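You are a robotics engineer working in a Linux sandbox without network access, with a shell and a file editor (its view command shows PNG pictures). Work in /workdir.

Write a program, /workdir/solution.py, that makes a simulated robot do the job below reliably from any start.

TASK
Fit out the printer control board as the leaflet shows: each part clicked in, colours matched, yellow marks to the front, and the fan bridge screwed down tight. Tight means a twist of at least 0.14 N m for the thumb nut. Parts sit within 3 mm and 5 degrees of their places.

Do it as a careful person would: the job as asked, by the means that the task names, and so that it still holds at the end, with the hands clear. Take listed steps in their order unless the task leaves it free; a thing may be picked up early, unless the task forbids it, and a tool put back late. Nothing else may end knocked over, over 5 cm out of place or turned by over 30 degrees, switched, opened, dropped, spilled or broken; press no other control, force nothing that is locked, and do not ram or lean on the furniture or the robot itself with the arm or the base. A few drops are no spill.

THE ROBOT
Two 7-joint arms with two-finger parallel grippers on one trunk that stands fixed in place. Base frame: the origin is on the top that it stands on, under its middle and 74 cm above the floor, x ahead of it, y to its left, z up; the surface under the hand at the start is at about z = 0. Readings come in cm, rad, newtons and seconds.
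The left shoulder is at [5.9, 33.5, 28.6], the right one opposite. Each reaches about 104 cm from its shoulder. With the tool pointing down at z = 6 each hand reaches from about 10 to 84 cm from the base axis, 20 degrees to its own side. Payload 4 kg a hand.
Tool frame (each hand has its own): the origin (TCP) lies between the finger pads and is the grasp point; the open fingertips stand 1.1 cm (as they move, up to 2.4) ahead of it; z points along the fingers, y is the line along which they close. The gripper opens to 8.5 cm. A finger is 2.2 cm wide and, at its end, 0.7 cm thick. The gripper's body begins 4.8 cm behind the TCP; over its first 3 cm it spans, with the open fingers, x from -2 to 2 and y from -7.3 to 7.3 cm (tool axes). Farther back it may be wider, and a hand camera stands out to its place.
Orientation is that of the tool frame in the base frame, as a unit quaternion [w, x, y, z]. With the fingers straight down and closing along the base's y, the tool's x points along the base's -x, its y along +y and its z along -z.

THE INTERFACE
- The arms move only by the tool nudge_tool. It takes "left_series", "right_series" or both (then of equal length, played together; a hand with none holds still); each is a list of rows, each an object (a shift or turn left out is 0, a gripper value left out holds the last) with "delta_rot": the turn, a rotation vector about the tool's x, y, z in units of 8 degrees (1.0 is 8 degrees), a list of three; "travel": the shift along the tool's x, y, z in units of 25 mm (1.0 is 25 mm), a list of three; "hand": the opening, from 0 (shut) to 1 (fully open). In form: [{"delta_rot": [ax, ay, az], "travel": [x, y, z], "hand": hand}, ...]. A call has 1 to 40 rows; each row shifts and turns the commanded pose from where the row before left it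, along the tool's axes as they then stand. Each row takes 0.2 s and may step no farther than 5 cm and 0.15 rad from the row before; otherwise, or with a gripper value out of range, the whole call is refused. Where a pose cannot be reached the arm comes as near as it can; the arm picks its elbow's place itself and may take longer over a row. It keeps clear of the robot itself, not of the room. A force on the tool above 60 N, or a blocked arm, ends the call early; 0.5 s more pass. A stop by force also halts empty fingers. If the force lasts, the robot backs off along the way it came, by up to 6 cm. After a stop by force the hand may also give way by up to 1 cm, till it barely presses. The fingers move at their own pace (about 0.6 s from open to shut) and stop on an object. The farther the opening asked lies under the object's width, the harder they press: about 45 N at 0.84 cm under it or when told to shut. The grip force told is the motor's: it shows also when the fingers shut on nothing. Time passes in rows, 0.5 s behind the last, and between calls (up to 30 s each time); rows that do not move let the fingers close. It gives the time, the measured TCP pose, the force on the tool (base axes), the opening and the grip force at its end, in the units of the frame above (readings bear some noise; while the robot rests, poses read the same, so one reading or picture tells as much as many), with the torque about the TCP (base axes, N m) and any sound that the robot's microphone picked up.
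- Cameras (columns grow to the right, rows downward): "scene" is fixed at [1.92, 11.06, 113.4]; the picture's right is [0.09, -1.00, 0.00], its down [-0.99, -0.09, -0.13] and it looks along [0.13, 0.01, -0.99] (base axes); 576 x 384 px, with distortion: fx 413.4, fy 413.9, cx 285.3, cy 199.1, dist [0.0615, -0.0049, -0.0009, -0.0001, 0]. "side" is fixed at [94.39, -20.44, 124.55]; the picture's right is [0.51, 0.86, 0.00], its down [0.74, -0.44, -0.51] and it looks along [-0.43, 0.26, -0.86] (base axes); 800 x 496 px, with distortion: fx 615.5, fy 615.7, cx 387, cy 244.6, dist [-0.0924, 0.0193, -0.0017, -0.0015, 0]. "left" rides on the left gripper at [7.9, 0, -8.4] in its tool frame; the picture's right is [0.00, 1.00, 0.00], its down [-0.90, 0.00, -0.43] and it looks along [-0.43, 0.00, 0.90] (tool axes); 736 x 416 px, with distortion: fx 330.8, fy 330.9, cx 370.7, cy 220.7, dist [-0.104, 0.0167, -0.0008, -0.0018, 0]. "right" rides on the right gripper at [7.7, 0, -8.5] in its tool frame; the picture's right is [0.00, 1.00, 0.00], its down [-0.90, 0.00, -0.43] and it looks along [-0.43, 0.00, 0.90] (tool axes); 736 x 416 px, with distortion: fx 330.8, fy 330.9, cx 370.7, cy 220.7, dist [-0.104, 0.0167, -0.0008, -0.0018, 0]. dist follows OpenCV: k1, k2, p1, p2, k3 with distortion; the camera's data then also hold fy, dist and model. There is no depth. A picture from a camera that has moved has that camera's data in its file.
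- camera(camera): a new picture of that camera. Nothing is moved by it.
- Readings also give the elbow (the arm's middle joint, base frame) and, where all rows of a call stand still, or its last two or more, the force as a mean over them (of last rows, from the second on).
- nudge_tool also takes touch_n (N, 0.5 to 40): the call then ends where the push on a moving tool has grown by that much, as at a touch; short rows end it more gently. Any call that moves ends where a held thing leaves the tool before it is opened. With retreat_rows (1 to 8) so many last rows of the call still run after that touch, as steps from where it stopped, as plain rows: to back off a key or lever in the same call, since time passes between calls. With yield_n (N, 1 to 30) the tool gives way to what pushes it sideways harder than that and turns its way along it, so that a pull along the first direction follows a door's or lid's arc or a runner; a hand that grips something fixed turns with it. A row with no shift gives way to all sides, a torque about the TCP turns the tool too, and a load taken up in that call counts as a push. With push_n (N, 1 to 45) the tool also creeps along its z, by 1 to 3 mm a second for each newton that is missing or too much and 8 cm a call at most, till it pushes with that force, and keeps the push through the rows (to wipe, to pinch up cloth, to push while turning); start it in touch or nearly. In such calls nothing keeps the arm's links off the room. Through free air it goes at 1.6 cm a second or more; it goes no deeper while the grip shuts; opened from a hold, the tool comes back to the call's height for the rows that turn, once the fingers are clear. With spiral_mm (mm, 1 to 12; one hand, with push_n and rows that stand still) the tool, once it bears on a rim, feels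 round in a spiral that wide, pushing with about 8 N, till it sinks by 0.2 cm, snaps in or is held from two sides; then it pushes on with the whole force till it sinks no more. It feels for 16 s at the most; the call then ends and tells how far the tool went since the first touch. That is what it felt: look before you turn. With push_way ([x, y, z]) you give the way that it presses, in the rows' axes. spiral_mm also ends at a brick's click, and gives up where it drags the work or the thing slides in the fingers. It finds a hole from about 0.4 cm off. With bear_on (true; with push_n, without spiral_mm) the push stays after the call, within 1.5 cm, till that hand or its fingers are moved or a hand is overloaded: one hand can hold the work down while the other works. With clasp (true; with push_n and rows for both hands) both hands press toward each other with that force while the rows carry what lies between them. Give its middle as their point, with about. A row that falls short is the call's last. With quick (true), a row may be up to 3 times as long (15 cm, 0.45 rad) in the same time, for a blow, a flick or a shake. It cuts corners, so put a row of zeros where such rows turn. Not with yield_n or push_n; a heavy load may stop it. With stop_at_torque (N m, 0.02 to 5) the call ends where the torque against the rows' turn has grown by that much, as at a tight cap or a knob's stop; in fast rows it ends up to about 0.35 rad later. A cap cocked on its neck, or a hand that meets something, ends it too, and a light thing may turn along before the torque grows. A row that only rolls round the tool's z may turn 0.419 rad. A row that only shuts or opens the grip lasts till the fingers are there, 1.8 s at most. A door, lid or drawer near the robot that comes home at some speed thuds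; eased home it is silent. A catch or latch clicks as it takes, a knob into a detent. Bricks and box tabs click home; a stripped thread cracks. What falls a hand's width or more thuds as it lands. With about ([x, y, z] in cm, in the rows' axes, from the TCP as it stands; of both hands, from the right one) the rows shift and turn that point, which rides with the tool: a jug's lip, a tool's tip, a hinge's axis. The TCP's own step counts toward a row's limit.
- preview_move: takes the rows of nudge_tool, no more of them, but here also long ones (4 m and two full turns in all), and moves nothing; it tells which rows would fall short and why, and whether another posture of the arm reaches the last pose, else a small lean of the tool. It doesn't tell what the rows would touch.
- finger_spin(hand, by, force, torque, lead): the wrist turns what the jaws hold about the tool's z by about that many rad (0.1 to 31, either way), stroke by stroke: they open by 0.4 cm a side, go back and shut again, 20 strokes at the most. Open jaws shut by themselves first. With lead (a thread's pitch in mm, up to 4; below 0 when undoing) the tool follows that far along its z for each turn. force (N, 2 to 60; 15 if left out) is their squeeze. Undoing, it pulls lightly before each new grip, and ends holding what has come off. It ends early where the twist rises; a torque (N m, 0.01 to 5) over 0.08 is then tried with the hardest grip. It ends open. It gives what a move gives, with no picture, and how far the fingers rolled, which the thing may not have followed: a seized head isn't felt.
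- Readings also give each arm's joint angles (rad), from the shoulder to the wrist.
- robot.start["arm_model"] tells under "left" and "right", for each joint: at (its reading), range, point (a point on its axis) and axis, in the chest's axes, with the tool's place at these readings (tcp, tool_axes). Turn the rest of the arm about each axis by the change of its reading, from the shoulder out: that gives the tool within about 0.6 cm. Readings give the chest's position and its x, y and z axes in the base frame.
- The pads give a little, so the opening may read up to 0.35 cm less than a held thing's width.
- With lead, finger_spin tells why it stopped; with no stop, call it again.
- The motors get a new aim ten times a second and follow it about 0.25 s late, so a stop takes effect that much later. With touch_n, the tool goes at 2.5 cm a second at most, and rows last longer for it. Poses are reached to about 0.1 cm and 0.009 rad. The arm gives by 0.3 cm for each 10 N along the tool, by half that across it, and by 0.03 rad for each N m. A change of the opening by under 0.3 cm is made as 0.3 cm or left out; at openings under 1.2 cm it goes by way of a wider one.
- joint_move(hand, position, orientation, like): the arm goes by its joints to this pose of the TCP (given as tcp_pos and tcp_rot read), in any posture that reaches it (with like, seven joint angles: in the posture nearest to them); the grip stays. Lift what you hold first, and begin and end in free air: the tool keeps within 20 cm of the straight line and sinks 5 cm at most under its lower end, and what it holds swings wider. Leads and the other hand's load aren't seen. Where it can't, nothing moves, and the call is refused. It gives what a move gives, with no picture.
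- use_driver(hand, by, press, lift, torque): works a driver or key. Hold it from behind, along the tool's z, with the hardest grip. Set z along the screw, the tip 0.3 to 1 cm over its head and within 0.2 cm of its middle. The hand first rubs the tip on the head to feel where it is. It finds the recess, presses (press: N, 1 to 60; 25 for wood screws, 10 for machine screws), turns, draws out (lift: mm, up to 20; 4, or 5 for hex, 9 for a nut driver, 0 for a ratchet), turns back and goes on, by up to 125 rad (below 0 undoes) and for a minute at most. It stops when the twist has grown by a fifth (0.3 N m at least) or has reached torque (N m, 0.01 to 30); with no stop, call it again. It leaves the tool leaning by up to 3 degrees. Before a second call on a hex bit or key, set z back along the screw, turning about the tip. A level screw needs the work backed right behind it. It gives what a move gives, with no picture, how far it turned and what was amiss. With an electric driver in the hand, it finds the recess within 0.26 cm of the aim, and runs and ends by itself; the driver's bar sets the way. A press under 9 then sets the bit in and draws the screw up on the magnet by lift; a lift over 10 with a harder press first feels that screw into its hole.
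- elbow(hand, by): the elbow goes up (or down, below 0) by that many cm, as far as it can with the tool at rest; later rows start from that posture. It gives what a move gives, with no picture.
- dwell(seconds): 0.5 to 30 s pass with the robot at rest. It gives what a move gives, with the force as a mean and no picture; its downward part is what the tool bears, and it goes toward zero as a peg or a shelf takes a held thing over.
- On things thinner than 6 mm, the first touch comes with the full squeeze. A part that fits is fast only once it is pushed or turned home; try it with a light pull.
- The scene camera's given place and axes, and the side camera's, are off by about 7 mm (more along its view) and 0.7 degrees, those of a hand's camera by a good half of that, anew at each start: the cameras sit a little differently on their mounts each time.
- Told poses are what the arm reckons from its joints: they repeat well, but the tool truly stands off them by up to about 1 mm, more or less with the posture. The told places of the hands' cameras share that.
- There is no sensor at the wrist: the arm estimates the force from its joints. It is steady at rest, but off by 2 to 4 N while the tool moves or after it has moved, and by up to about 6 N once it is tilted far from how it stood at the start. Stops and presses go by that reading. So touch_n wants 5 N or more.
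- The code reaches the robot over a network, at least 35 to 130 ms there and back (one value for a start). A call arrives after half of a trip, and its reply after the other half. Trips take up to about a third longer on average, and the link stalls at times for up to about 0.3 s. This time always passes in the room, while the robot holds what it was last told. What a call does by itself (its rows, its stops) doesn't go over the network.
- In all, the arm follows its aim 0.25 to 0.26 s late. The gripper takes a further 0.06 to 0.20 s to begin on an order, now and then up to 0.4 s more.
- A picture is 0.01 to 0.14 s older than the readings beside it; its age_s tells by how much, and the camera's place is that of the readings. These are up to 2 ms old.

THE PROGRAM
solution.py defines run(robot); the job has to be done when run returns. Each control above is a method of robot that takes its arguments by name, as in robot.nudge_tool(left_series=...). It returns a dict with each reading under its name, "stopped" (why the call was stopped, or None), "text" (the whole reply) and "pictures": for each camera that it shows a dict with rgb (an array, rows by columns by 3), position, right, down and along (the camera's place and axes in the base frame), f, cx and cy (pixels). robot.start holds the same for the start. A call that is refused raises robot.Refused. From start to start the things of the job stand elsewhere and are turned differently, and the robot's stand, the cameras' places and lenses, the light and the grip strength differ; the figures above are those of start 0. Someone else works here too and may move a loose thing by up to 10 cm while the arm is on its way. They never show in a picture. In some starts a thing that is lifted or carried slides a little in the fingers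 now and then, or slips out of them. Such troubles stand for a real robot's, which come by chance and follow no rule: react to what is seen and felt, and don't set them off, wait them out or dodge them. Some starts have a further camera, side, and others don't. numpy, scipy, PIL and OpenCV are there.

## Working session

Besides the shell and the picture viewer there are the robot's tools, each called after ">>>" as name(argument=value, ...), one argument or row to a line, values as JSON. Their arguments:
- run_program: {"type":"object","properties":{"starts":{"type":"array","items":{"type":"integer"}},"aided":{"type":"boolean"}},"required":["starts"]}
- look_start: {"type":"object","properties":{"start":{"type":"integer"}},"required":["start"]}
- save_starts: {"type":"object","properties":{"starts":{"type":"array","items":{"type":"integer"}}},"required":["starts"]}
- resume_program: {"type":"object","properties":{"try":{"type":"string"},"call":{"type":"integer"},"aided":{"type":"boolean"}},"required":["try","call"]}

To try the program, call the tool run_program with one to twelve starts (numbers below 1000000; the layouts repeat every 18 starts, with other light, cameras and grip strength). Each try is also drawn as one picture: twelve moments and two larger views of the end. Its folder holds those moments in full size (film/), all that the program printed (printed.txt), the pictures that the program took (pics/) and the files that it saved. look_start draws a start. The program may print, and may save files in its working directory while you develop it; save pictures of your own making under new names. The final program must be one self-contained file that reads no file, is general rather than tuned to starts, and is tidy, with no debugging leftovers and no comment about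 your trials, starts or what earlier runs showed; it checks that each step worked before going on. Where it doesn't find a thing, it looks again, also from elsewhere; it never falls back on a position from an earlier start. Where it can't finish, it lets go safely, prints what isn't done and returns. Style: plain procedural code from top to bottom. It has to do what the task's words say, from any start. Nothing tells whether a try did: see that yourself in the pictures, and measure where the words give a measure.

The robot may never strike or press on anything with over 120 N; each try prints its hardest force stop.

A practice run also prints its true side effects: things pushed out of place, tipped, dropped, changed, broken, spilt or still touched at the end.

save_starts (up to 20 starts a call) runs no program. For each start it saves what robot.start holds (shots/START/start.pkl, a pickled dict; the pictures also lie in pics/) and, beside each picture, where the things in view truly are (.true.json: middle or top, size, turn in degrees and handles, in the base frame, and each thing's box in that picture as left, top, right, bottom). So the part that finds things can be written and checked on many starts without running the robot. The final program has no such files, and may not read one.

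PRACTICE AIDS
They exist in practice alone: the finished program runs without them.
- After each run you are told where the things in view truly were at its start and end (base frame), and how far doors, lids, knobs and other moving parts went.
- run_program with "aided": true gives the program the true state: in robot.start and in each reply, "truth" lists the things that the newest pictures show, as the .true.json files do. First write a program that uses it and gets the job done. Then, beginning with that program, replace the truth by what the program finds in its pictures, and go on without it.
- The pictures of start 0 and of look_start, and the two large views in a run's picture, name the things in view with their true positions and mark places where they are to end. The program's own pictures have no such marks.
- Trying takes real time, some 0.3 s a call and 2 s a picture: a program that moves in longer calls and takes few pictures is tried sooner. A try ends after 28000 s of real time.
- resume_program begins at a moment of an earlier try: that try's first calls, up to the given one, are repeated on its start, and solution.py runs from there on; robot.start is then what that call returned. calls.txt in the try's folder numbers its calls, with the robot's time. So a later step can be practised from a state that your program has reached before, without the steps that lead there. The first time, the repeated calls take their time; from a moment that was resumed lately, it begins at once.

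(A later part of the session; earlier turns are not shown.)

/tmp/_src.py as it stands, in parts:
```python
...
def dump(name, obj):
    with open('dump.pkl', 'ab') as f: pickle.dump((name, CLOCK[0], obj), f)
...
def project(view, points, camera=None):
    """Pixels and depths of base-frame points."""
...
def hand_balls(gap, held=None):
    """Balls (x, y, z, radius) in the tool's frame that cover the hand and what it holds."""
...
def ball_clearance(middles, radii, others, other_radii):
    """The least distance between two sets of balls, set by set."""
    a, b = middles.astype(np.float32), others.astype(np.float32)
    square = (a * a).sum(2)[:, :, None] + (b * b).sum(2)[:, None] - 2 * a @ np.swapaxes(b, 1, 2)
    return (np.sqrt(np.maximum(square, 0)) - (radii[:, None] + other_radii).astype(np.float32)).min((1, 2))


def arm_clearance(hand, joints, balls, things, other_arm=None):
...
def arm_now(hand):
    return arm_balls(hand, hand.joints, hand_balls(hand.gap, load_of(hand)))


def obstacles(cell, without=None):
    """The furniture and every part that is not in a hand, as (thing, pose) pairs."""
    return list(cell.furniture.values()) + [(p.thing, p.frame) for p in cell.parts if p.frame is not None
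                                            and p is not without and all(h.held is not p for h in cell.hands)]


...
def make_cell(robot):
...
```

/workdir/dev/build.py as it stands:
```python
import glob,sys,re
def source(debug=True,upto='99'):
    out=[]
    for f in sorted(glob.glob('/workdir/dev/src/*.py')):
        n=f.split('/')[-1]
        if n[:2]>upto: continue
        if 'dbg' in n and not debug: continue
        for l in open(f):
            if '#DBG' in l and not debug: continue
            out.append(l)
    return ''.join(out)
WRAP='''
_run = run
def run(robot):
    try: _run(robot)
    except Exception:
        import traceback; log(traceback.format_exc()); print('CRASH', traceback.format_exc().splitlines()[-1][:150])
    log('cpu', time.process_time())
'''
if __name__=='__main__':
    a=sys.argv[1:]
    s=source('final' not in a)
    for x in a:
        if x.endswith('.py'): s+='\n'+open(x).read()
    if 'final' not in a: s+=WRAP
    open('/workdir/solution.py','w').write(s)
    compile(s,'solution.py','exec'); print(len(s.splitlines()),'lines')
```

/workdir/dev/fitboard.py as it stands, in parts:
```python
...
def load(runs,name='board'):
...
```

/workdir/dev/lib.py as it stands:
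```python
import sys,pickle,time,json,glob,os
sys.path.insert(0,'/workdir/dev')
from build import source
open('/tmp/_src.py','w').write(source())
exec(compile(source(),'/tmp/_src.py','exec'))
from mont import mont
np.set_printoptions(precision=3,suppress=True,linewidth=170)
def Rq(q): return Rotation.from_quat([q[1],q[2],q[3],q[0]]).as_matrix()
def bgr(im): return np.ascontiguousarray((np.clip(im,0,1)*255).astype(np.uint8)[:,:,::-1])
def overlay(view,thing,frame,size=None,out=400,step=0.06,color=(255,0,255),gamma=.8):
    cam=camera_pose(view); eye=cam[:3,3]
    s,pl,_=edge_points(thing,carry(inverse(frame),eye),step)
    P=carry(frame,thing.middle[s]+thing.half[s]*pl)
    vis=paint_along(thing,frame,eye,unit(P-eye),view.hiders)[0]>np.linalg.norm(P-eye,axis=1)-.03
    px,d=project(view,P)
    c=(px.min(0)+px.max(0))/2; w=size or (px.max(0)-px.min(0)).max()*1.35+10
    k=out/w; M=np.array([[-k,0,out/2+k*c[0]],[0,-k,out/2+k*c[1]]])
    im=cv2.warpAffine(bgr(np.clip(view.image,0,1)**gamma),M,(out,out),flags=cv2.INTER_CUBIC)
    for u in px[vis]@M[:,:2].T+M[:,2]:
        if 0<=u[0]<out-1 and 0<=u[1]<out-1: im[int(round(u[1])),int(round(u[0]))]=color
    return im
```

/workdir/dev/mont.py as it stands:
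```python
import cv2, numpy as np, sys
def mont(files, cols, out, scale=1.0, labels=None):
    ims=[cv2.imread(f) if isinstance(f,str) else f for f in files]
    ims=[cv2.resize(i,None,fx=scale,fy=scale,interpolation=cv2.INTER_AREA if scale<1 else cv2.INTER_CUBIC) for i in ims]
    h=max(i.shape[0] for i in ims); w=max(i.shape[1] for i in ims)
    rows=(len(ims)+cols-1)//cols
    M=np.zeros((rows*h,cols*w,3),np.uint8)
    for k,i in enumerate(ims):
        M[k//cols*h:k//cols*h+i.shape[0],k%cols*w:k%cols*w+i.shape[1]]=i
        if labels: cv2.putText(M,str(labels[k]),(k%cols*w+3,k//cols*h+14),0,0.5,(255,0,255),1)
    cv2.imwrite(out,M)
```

```bash
cd /workdir; awk 'NR%3==0' /tmp/mon.txt | tr '\n' ' '; grep Mem /tmp/mon.txt | awk '{print $3}' | tr '\n' ' '; for d in runs/008_*; do echo $d $(stat -c '%w' $d/log.txt | cut -c12-19) $(tail -n 1 $d/log.txt) none=$(grep -c None $d/log.txt) false=$(grep -c False $d/log.txt) prev=$(grep -c preview $d/log.txt); done; grep -h "reply\|refused" runs/008*/log.txt | cut -c12-150 | sort | uniq -c | sort -rn | head -5;  grep -h preview runs/008*/log.txt | cut -c12-300 | head -5
```

```text
0 9 12 24 24 27 33 33 33 33 33 33 33 33 33 30 27 21 21 21 15 12 9 3 3 3 3 3 3 3 3 3 3 3 3 3 3 3 3 3 256 406 566 917 878 1029 1103 1376 1394 1407 1477 1478 1491 1520 1522 1422 1319 1107 1090 1094 893 780 684 469 462 463 462 462 453 447 444 448 451 451 451 451 451 448 449 439 runs/008_start36 10:56:30 [ 153| 240] cpu 8.82 none=3 false=0 prev=0
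runs/008_start37 10:56:14 [ 163| 260] cpu 24.84 none=6 false=1 prev=0
runs/008_start38 10:56:25 [ 132| 231] cpu 8.72 none=3 false=0 prev=0
runs/008_start39 10:55:06 [ 110| 200] cpu 7.85 none=6 false=0 prev=0
runs/008_start40 10:56:18 [ 131| 222] cpu 9.58 none=5 false=0 prev=0
runs/008_start41 10:55:36 [ 143| 255] cpu 14.28 none=3 false=0 prev=0
runs/008_start42 10:55:10 [ 138| 222] cpu 9.15 none=5 false=0 prev=0
runs/008_start43 10:55:34 [ 146| 251] cpu 9.34 none=2 false=0 prev=0
runs/008_start44 10:55:35 [ 29| 62] cpu 3.00 none=0 false=0 prev=0
runs/008_start45 10:55:32 [ 110| 731] cpu 517.55 none=6 false=0 prev=0
runs/008_start46 10:55:09 [ 131| 231] cpu 8.01 none=3 false=0 prev=0
runs/008_start47 10:55:07 [ 131| 229] cpu 7.71 none=4 false=0 prev=0
```

```bash
cd /workdir; tail -n 18 runs/008_start45/log.txt | cut -c1-120; grep -h None runs/008_start3[6-9]/log.txt; grep -B2 -A1 False runs/008_start37/log.txt | cut -c1-200
```

```text
[  64| 111] board right 0 True [37.79  6.42  9.92] [ 0.64  0.71 -0.59  1.76  0.87  0.82  1.46]
[  69| 120] orange spacer [ 30.8 -32.5   2.3] right
[  73| 131] fan bridge [ 48.4 -23.1   1.5] right
[  76| 141] bridge rest [ 44.4 -18.1   0.7] right
[  83| 152] thumb nut [ 16.5 -17.9   0.7] right
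[  87| 161] orange terminal block [ 13.7 -12.5   0.7] right
[  91| 171] green terminal block [ 28.4 -10.6   0.7] right
[  94| 179] orange spacer [20.7 -9.6  1.7] right
[  96| 188] red stepper driver [46.8  0.9  0.7] None
[  96| 188] red fuse [23.2  4.7  0.2] None
[  98| 190] thumb nut [16.   5.7  0.7] right
[ 103| 199] blue fuse [27.3  8.6  0.6] right
[ 106| 205] purple stepper driver [22.2 18.3  0.7] right
[ 110| 288] white stepper driver [42.8 21.7  0.7] None
[ 110| 443] black relay [41.1 36.8  0.8] None
[ 110| 597] processor module [36.1 39.3  0.7] None
[ 110| 731] blue stepper driver [19.4 40.9  0.7] None
[ 110| 731] cpu 517.55
[ 126| 193] red fuse [41.2 -5.7  0.2] None
[ 135| 205] blue fuse [24.1 10.4  0.2] None
[ 140| 213] processor module [43.  34.4  0.7] None
[ 120| 189] blue fuse [32.7  1.5  0.2] None
[ 127| 201] thumb nut [37.8 13.5  0.7] None
[ 127| 201] red fuse [ 7.9 19.7  0.2] None
[ 127| 212] thumb nut [15.5 24.8  0.7] None
[ 127| 212] blue stepper driver [ 9.3 26.3  0.7] None
[ 160| 254] black relay [10.9 43.8  0.8] None
[  95| 155] orange terminal block [ 53.4 -14.3   0.7] None
[ 117| 203] processor module [45.7 12.1  0.7] None
[ 117| 204] blue fuse [22.7 21.5  0.2] None
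[  88| 147] orange terminal block [ 43.7 -20.4   0.7] None
[  88| 147] blue fuse [ 22.8 -16.1   0.2] None
[  88| 147] red fuse [ 21.2 -12.7   0.2] None
[  88| 148] green terminal block [44.7 -7.7  0.7] None
[ 104| 184] purple stepper driver [52.2 20.4  0.7] None
[ 110| 200] red stepper driver [14.7 35.   0.7] None
[  47|  82] board left 90 True [29.35 25.07 12.08] [-0.15  0.25 -0.19  2.38 -0.37  0.61  2.12]
[  53|  92] board left -90 True [28.75 25.83 11.92] [ 0.68  0.18  0.58  2.46 -0.38  0.54 -1.4 ]
[  53|  94] board left 0 False [28.75 25.83 11.92] [ 0.68  0.18  0.58  2.46 -0.38  0.54 -1.4 ]
[  62| 102] board right 0 True [27.75 23.64 12.29] [ 0.98  0.92 -0.5   1.12  0.42  1.2   1.71]
```

```bash
cd /workdir/dev; cat >> lib.py <<'E'
def load_dump(path):
    out=[]
    with open(path if path.endswith('.pkl') else path+'/dump.pkl','rb') as f:
        while True:
            try: out.append(pickle.load(f))
            except EOFError: break
    return out
def unpack(d,mounts=None):
    v=Record(**d); v.image=v.image.astype(np.float32)/255
    v.hiders=[(Record(**t),f) for t,f in v.hiders]
    if mounts is not None: v.mount=mounts[v.hand]
    return v
def rundir(s,n='008'): return '/workdir/runs/%s_start%d'%(n,s)
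E
cat > /tmp/a.py <<'E'
import sys; sys.path.insert(0,'/workdir/dev')
from lib import *
D=load_dump(rundir(41))
V=[unpack(d) for n,c,d in D if n=='view']
mont([bgr(v.image)[::-1,::-1] for v in V[:10]],2,'/workdir/viz/a.png',0.85)
E
python3 /tmp/a.py
```

```text
(no output)
```

View /workdir/viz/a.png

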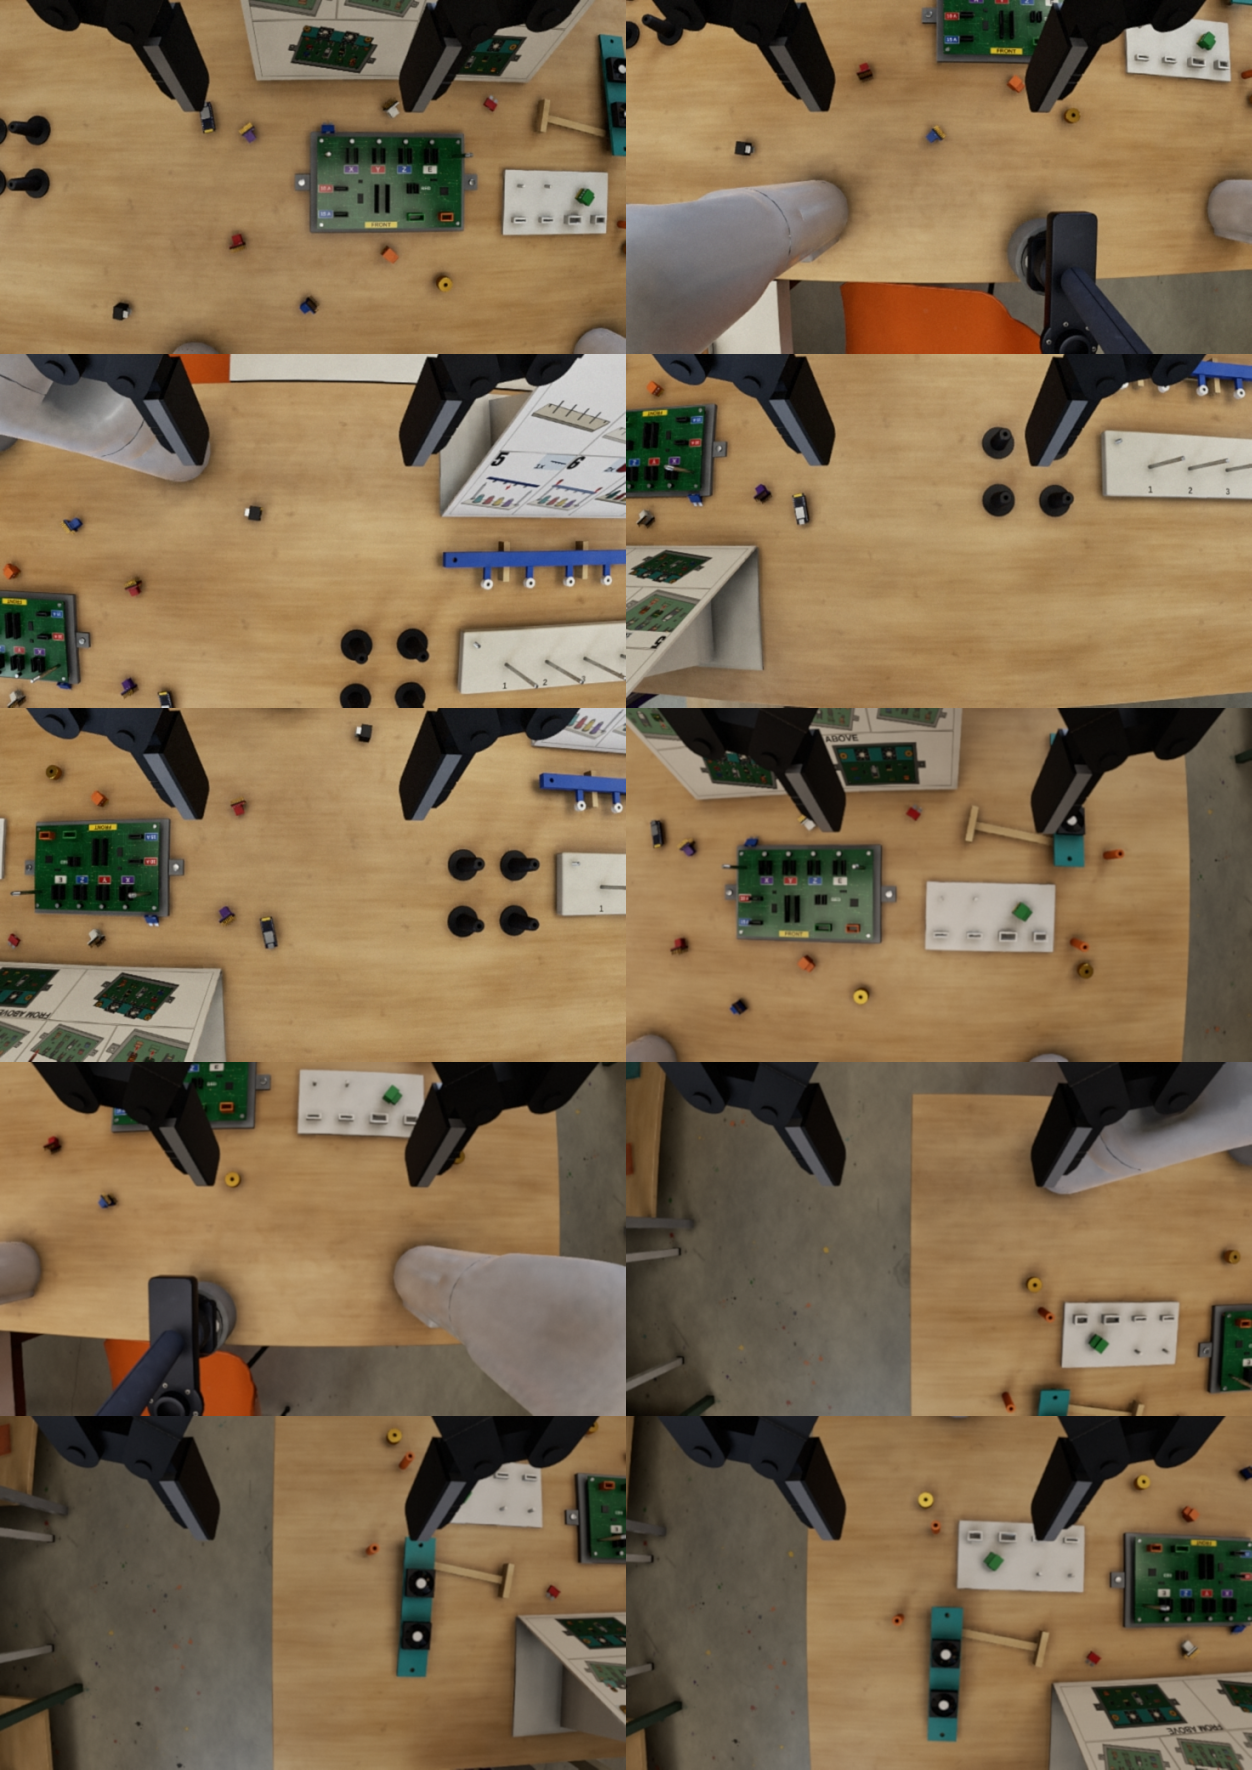

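```bash
cd /workdir/dev; cat > /tmp/a.py <<'E'
import sys; sys.path.insert(0,'/workdir/dev')
from lib import *
D=load_dump(rundir(45))
S=[d for n,c,d in D if n=='start'][0]
V=[d for n,c,d in D if n=='view']
cell=make_cell(Record(start=S)); L,R=cell.hands
for v in V[-3:]:
    for h,j,r in zip(cell.hands,v['joints'],v['reads']): h.joints=j; h.tool=r
    print(v['tag'],L.tool[:3,3],L.joints,R.tool[:3,3],R.joints)
    print(ball_clearance(*arm_now(L),*arm_now(R)))
    for h in cell.hands:
        m,r=arm_now(h); print(h.name,arm_clearance(h,h.joints,hand_balls(8.5),obstacles(cell)), m[0,[0,8,15]].ravel())
E
cd /tmp; python3 /tmp/a.py
```

```text
('blue fuse', [27.3, 8.6, 0.6]) [37.6  44.17 21.85] [ 0.738  0.487  1.527  2.009 -0.539  1.168 -2.128] [26.94 14.58  9.38] [ 0.754  0.845 -0.707  1.524  0.611  1.004  1.508]
[7.053]
left [4.] [ 6.366 33.415 28.58  21.753 20.234 65.473 37.504 44.323 52.792]
right [4.] [  6.361 -33.37   28.58   29.216 -12.132  56.824  27.058  14.503  40.25 ]
('purple stepper driver', [22.2, 18.3, 0.7]) [37.59 44.16 21.85] [ 0.738  0.485  1.527  2.009 -0.539  1.168 -2.128] [21.75 12.31  9.41] [ 0.806  0.771 -0.709  1.677  0.614  0.923  1.388]
[5.54]
left [4.] [ 6.366 33.415 28.58  21.698 20.284 65.513 37.468 44.356 52.823]
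right [4.] [  6.381 -33.35   28.58   26.596 -12.523  59.054  21.515  12.289  40.417]
('purple stepper driver', [22.2, 18.3, 0.7]) [37.6  44.16 21.85] [ 0.738  0.485  1.527  2.009 -0.541  1.169 -2.128] [21.83 24.28  9.56] [ 0.845  1.162 -1.166  1.187  1.03   1.384  1.244]
[-1.722]
left [4.] [ 6.366 33.415 28.58  21.698 20.284 65.513 37.468 44.356 52.823]
right [4.] [  6.395 -33.335  28.58   32.169  -4.894  45.848  21.968  24.371  40.529]
```

```bash
cd /workdir/dev; cat >> lib.py <<'E'
def crop(v,p,size,out=260):
    px,d=project(v,np.array([p],float)); c=px[0]; k=out/(330.8/d[0]*size); M=np.array([[-k,0,out/2+k*c[0]],[0,-k,out/2+k*c[1]]])
    return cv2.warpAffine(bgr(v.image),M,(out,out),flags=cv2.INTER_CUBIC)
E
cat > /tmp/a.py <<'E'
import sys; sys.path.insert(0,'/workdir/dev')
from lib import *
A=[];B=[];C=[]
for s in (36,38,39,40,41,42,43,46,47):
    for n,c,d in load_dump(rundir(s)):
        if n=='view' and isinstance(d['tag'],tuple):
            t=d['tag']
            if 'relay' in t[0]: A.append(crop(unpack(d),t[1],4,210))
            if 'nut' in t[0] and s in (36,39,42,46): B.append(crop(unpack(d),t[1],4.5,210))
            if 'fan' in t[0] and s in (36,43): C.append(bgr(unpack(d).image)[::-1,::-1])
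mont(A[:12]+B[:18],6,'/workdir/viz/a.png'); mont(C[:4],2,'/workdir/viz/b.png')
E
python3 /tmp/a.py
```

```text
(no output)
```

View /workdir/viz/a.png

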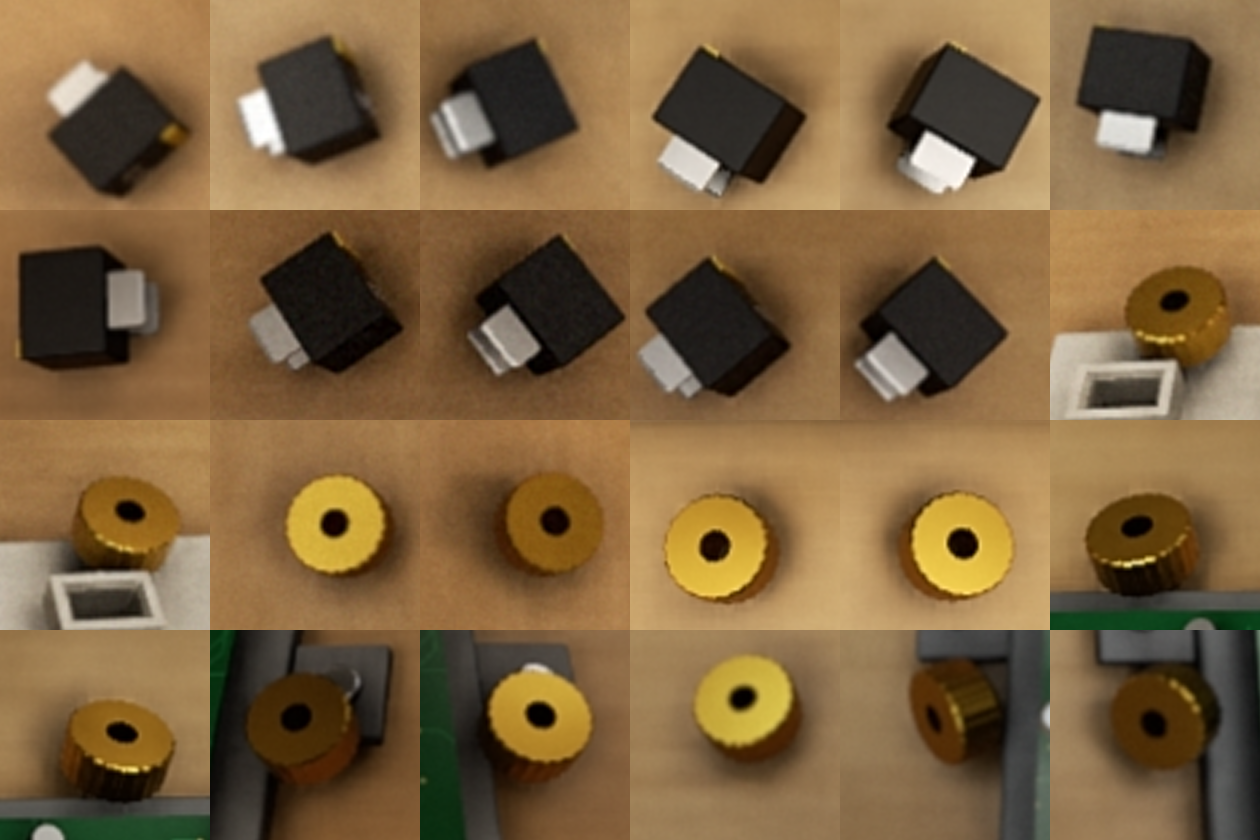

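View /workdir/viz/b.png

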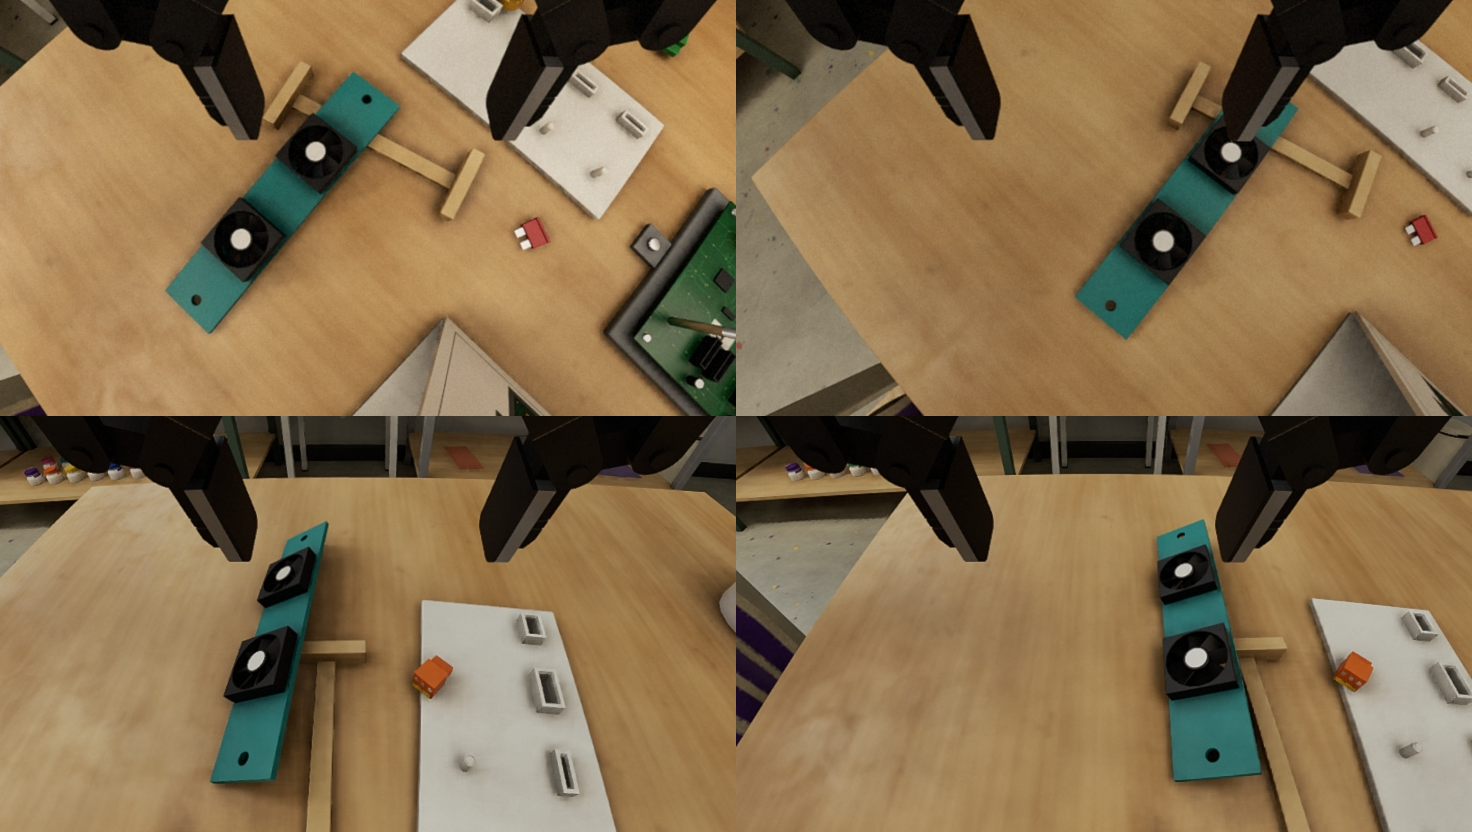

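```bash
cd /workdir/dev; cat > /tmp/a.py <<'E'
import sys; sys.path.insert(0,'/workdir/dev')
from lib import *
TR={}
for s in range(18):
    T={}
    for f in glob.glob('/workdir/shots/%d/pics/*.true.json'%s):
        for t in json.load(open(f))['things']: T[(t['name'],t['centre'][0],t['centre'][1])]=t
    if 36+s<48:
        for n,c,d in load_dump(rundir(36+s)):
            if n=='truth':
                for t in d: T.setdefault((t['name'],t['centre'][0],t['centre'][1]),t)
    U=[]
    for t in T.values():
        if not any(u['name']==t['name'] and np.linalg.norm(np.subtract(u['centre'],t['centre']))<.5 for u in U): U.append(t)
    TR[s]=U
    g=lambda n:[(t['centre'][:2],t['yaw']) for t in U if t['name']==n]
    print(s,len(U),'L',g('leaflet'),'H',g('white parts holder'),'R',g('bridge rest'))
pickle.dump(TR,open('/workdir/dev/truth.pkl','wb'))
print({t['name']:t['size'] for U in TR.values() for t in U})
E
python3 /tmp/a.py
```

```text
0 18 L [([58.5, 14.9], -89.0)] H [([32.4, -12.6], -87.0)] R [([44.3, -18.4], -74.0)]
1 18 L [([51.9, 24.4], -88.0)] H [] R [([34.6, -12.0], -72.0)]
2 18 L [([62.3, 11.9], -90.0)] H [([31.7, -10.3], -86.0)] R [([43.3, -14.0], -90.0)]
3 20 L [([61.4, -5.1], -94.0)] H [([29.1, -35.5], -81.0)] R [([43.6, -36.5], -106.0)]
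4 18 L [([56.3, 10.4], -88.0)] H [([27.8, -7.6], -85.0)] R [([40.3, -6.6], -80.0)]
5 20 L [([60.1, 2.6], -89.0)] H [([32.0, -23.6], -91.0)] R [([44.2, -27.6], -101.0)]
6 20 L [([59.1, 12.6], -91.0)] H [([31.3, -14.0], -90.0)] R [([42.7, -13.6], -92.0)]
7 19 L [([58.1, 12.5], -92.0)] H [([32.2, -25.6], -97.0)] R [([42.7, -23.7], -89.0)]
8 19 L [] H [([31.8, -27.0], -95.0)] R [([49.0, -25.1], -65.0)]
9 20 L [([63.4, 7.3], -88.0)] H [([31.3, -24.0], -90.0)] R [([44.4, -18.1], -93.0)]
10 20 L [([61.1, 2.1], -87.0)] H [([31.3, -24.0], -90.0)] R [([43.8, -25.2], -81.0)]
11 20 L [([60.7, -5.3], -87.0)] H [([30.3, -37.6], -89.0)] R [([43.5, -34.5], -93.0)]
12 16 L [] H [] R [([37.3, -9.0], -92.0)]
13 16 L [] H [] R []
14 16 L [([53.1, -3.4], -142.0)] H [] R []
15 16 L [([59.3, 1.2], -92.0)] H [] R []
16 16 L [([56.0, 27.4], -92.0)] H [] R []
17 16 L [([52.1, 16.6], -89.0)] H [] R []
{'orange spacer': [1.3, 1.3, 3.4], 'fan bridge': [20.6, 4.4, 1.4], 'purple stepper driver': [1.5, 2.0, 2.3], 'red stepper driver': [1.5, 2.0, 2.3], 'blue stepper driver': [1.5, 2.0, 2.3], 'white stepper driver': [1.5, 2.0, 2.3], 'processor module': [1.8, 4.5, 1.3], 'black relay': [1.6, 2.0, 2.2], 'red fuse': [1.9, 0.5, 2.0], 'blue fuse': [1.9, 0.5, 2.0], 'green terminal block': [2.0, 1.4, 2.2], 'orange terminal block': [1.5, 1.4, 2.2], 'thumb nut': [2.2, 2.2, 1.3], 'leaflet': [42.0, 19.3, 26.5], 'bridge rest': [15.0, 5.2, 1.4], 'white parts holder': [19.0, 10.0, 1.8], 'cone insert': [4.8, 4.6, 4.4]}
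```

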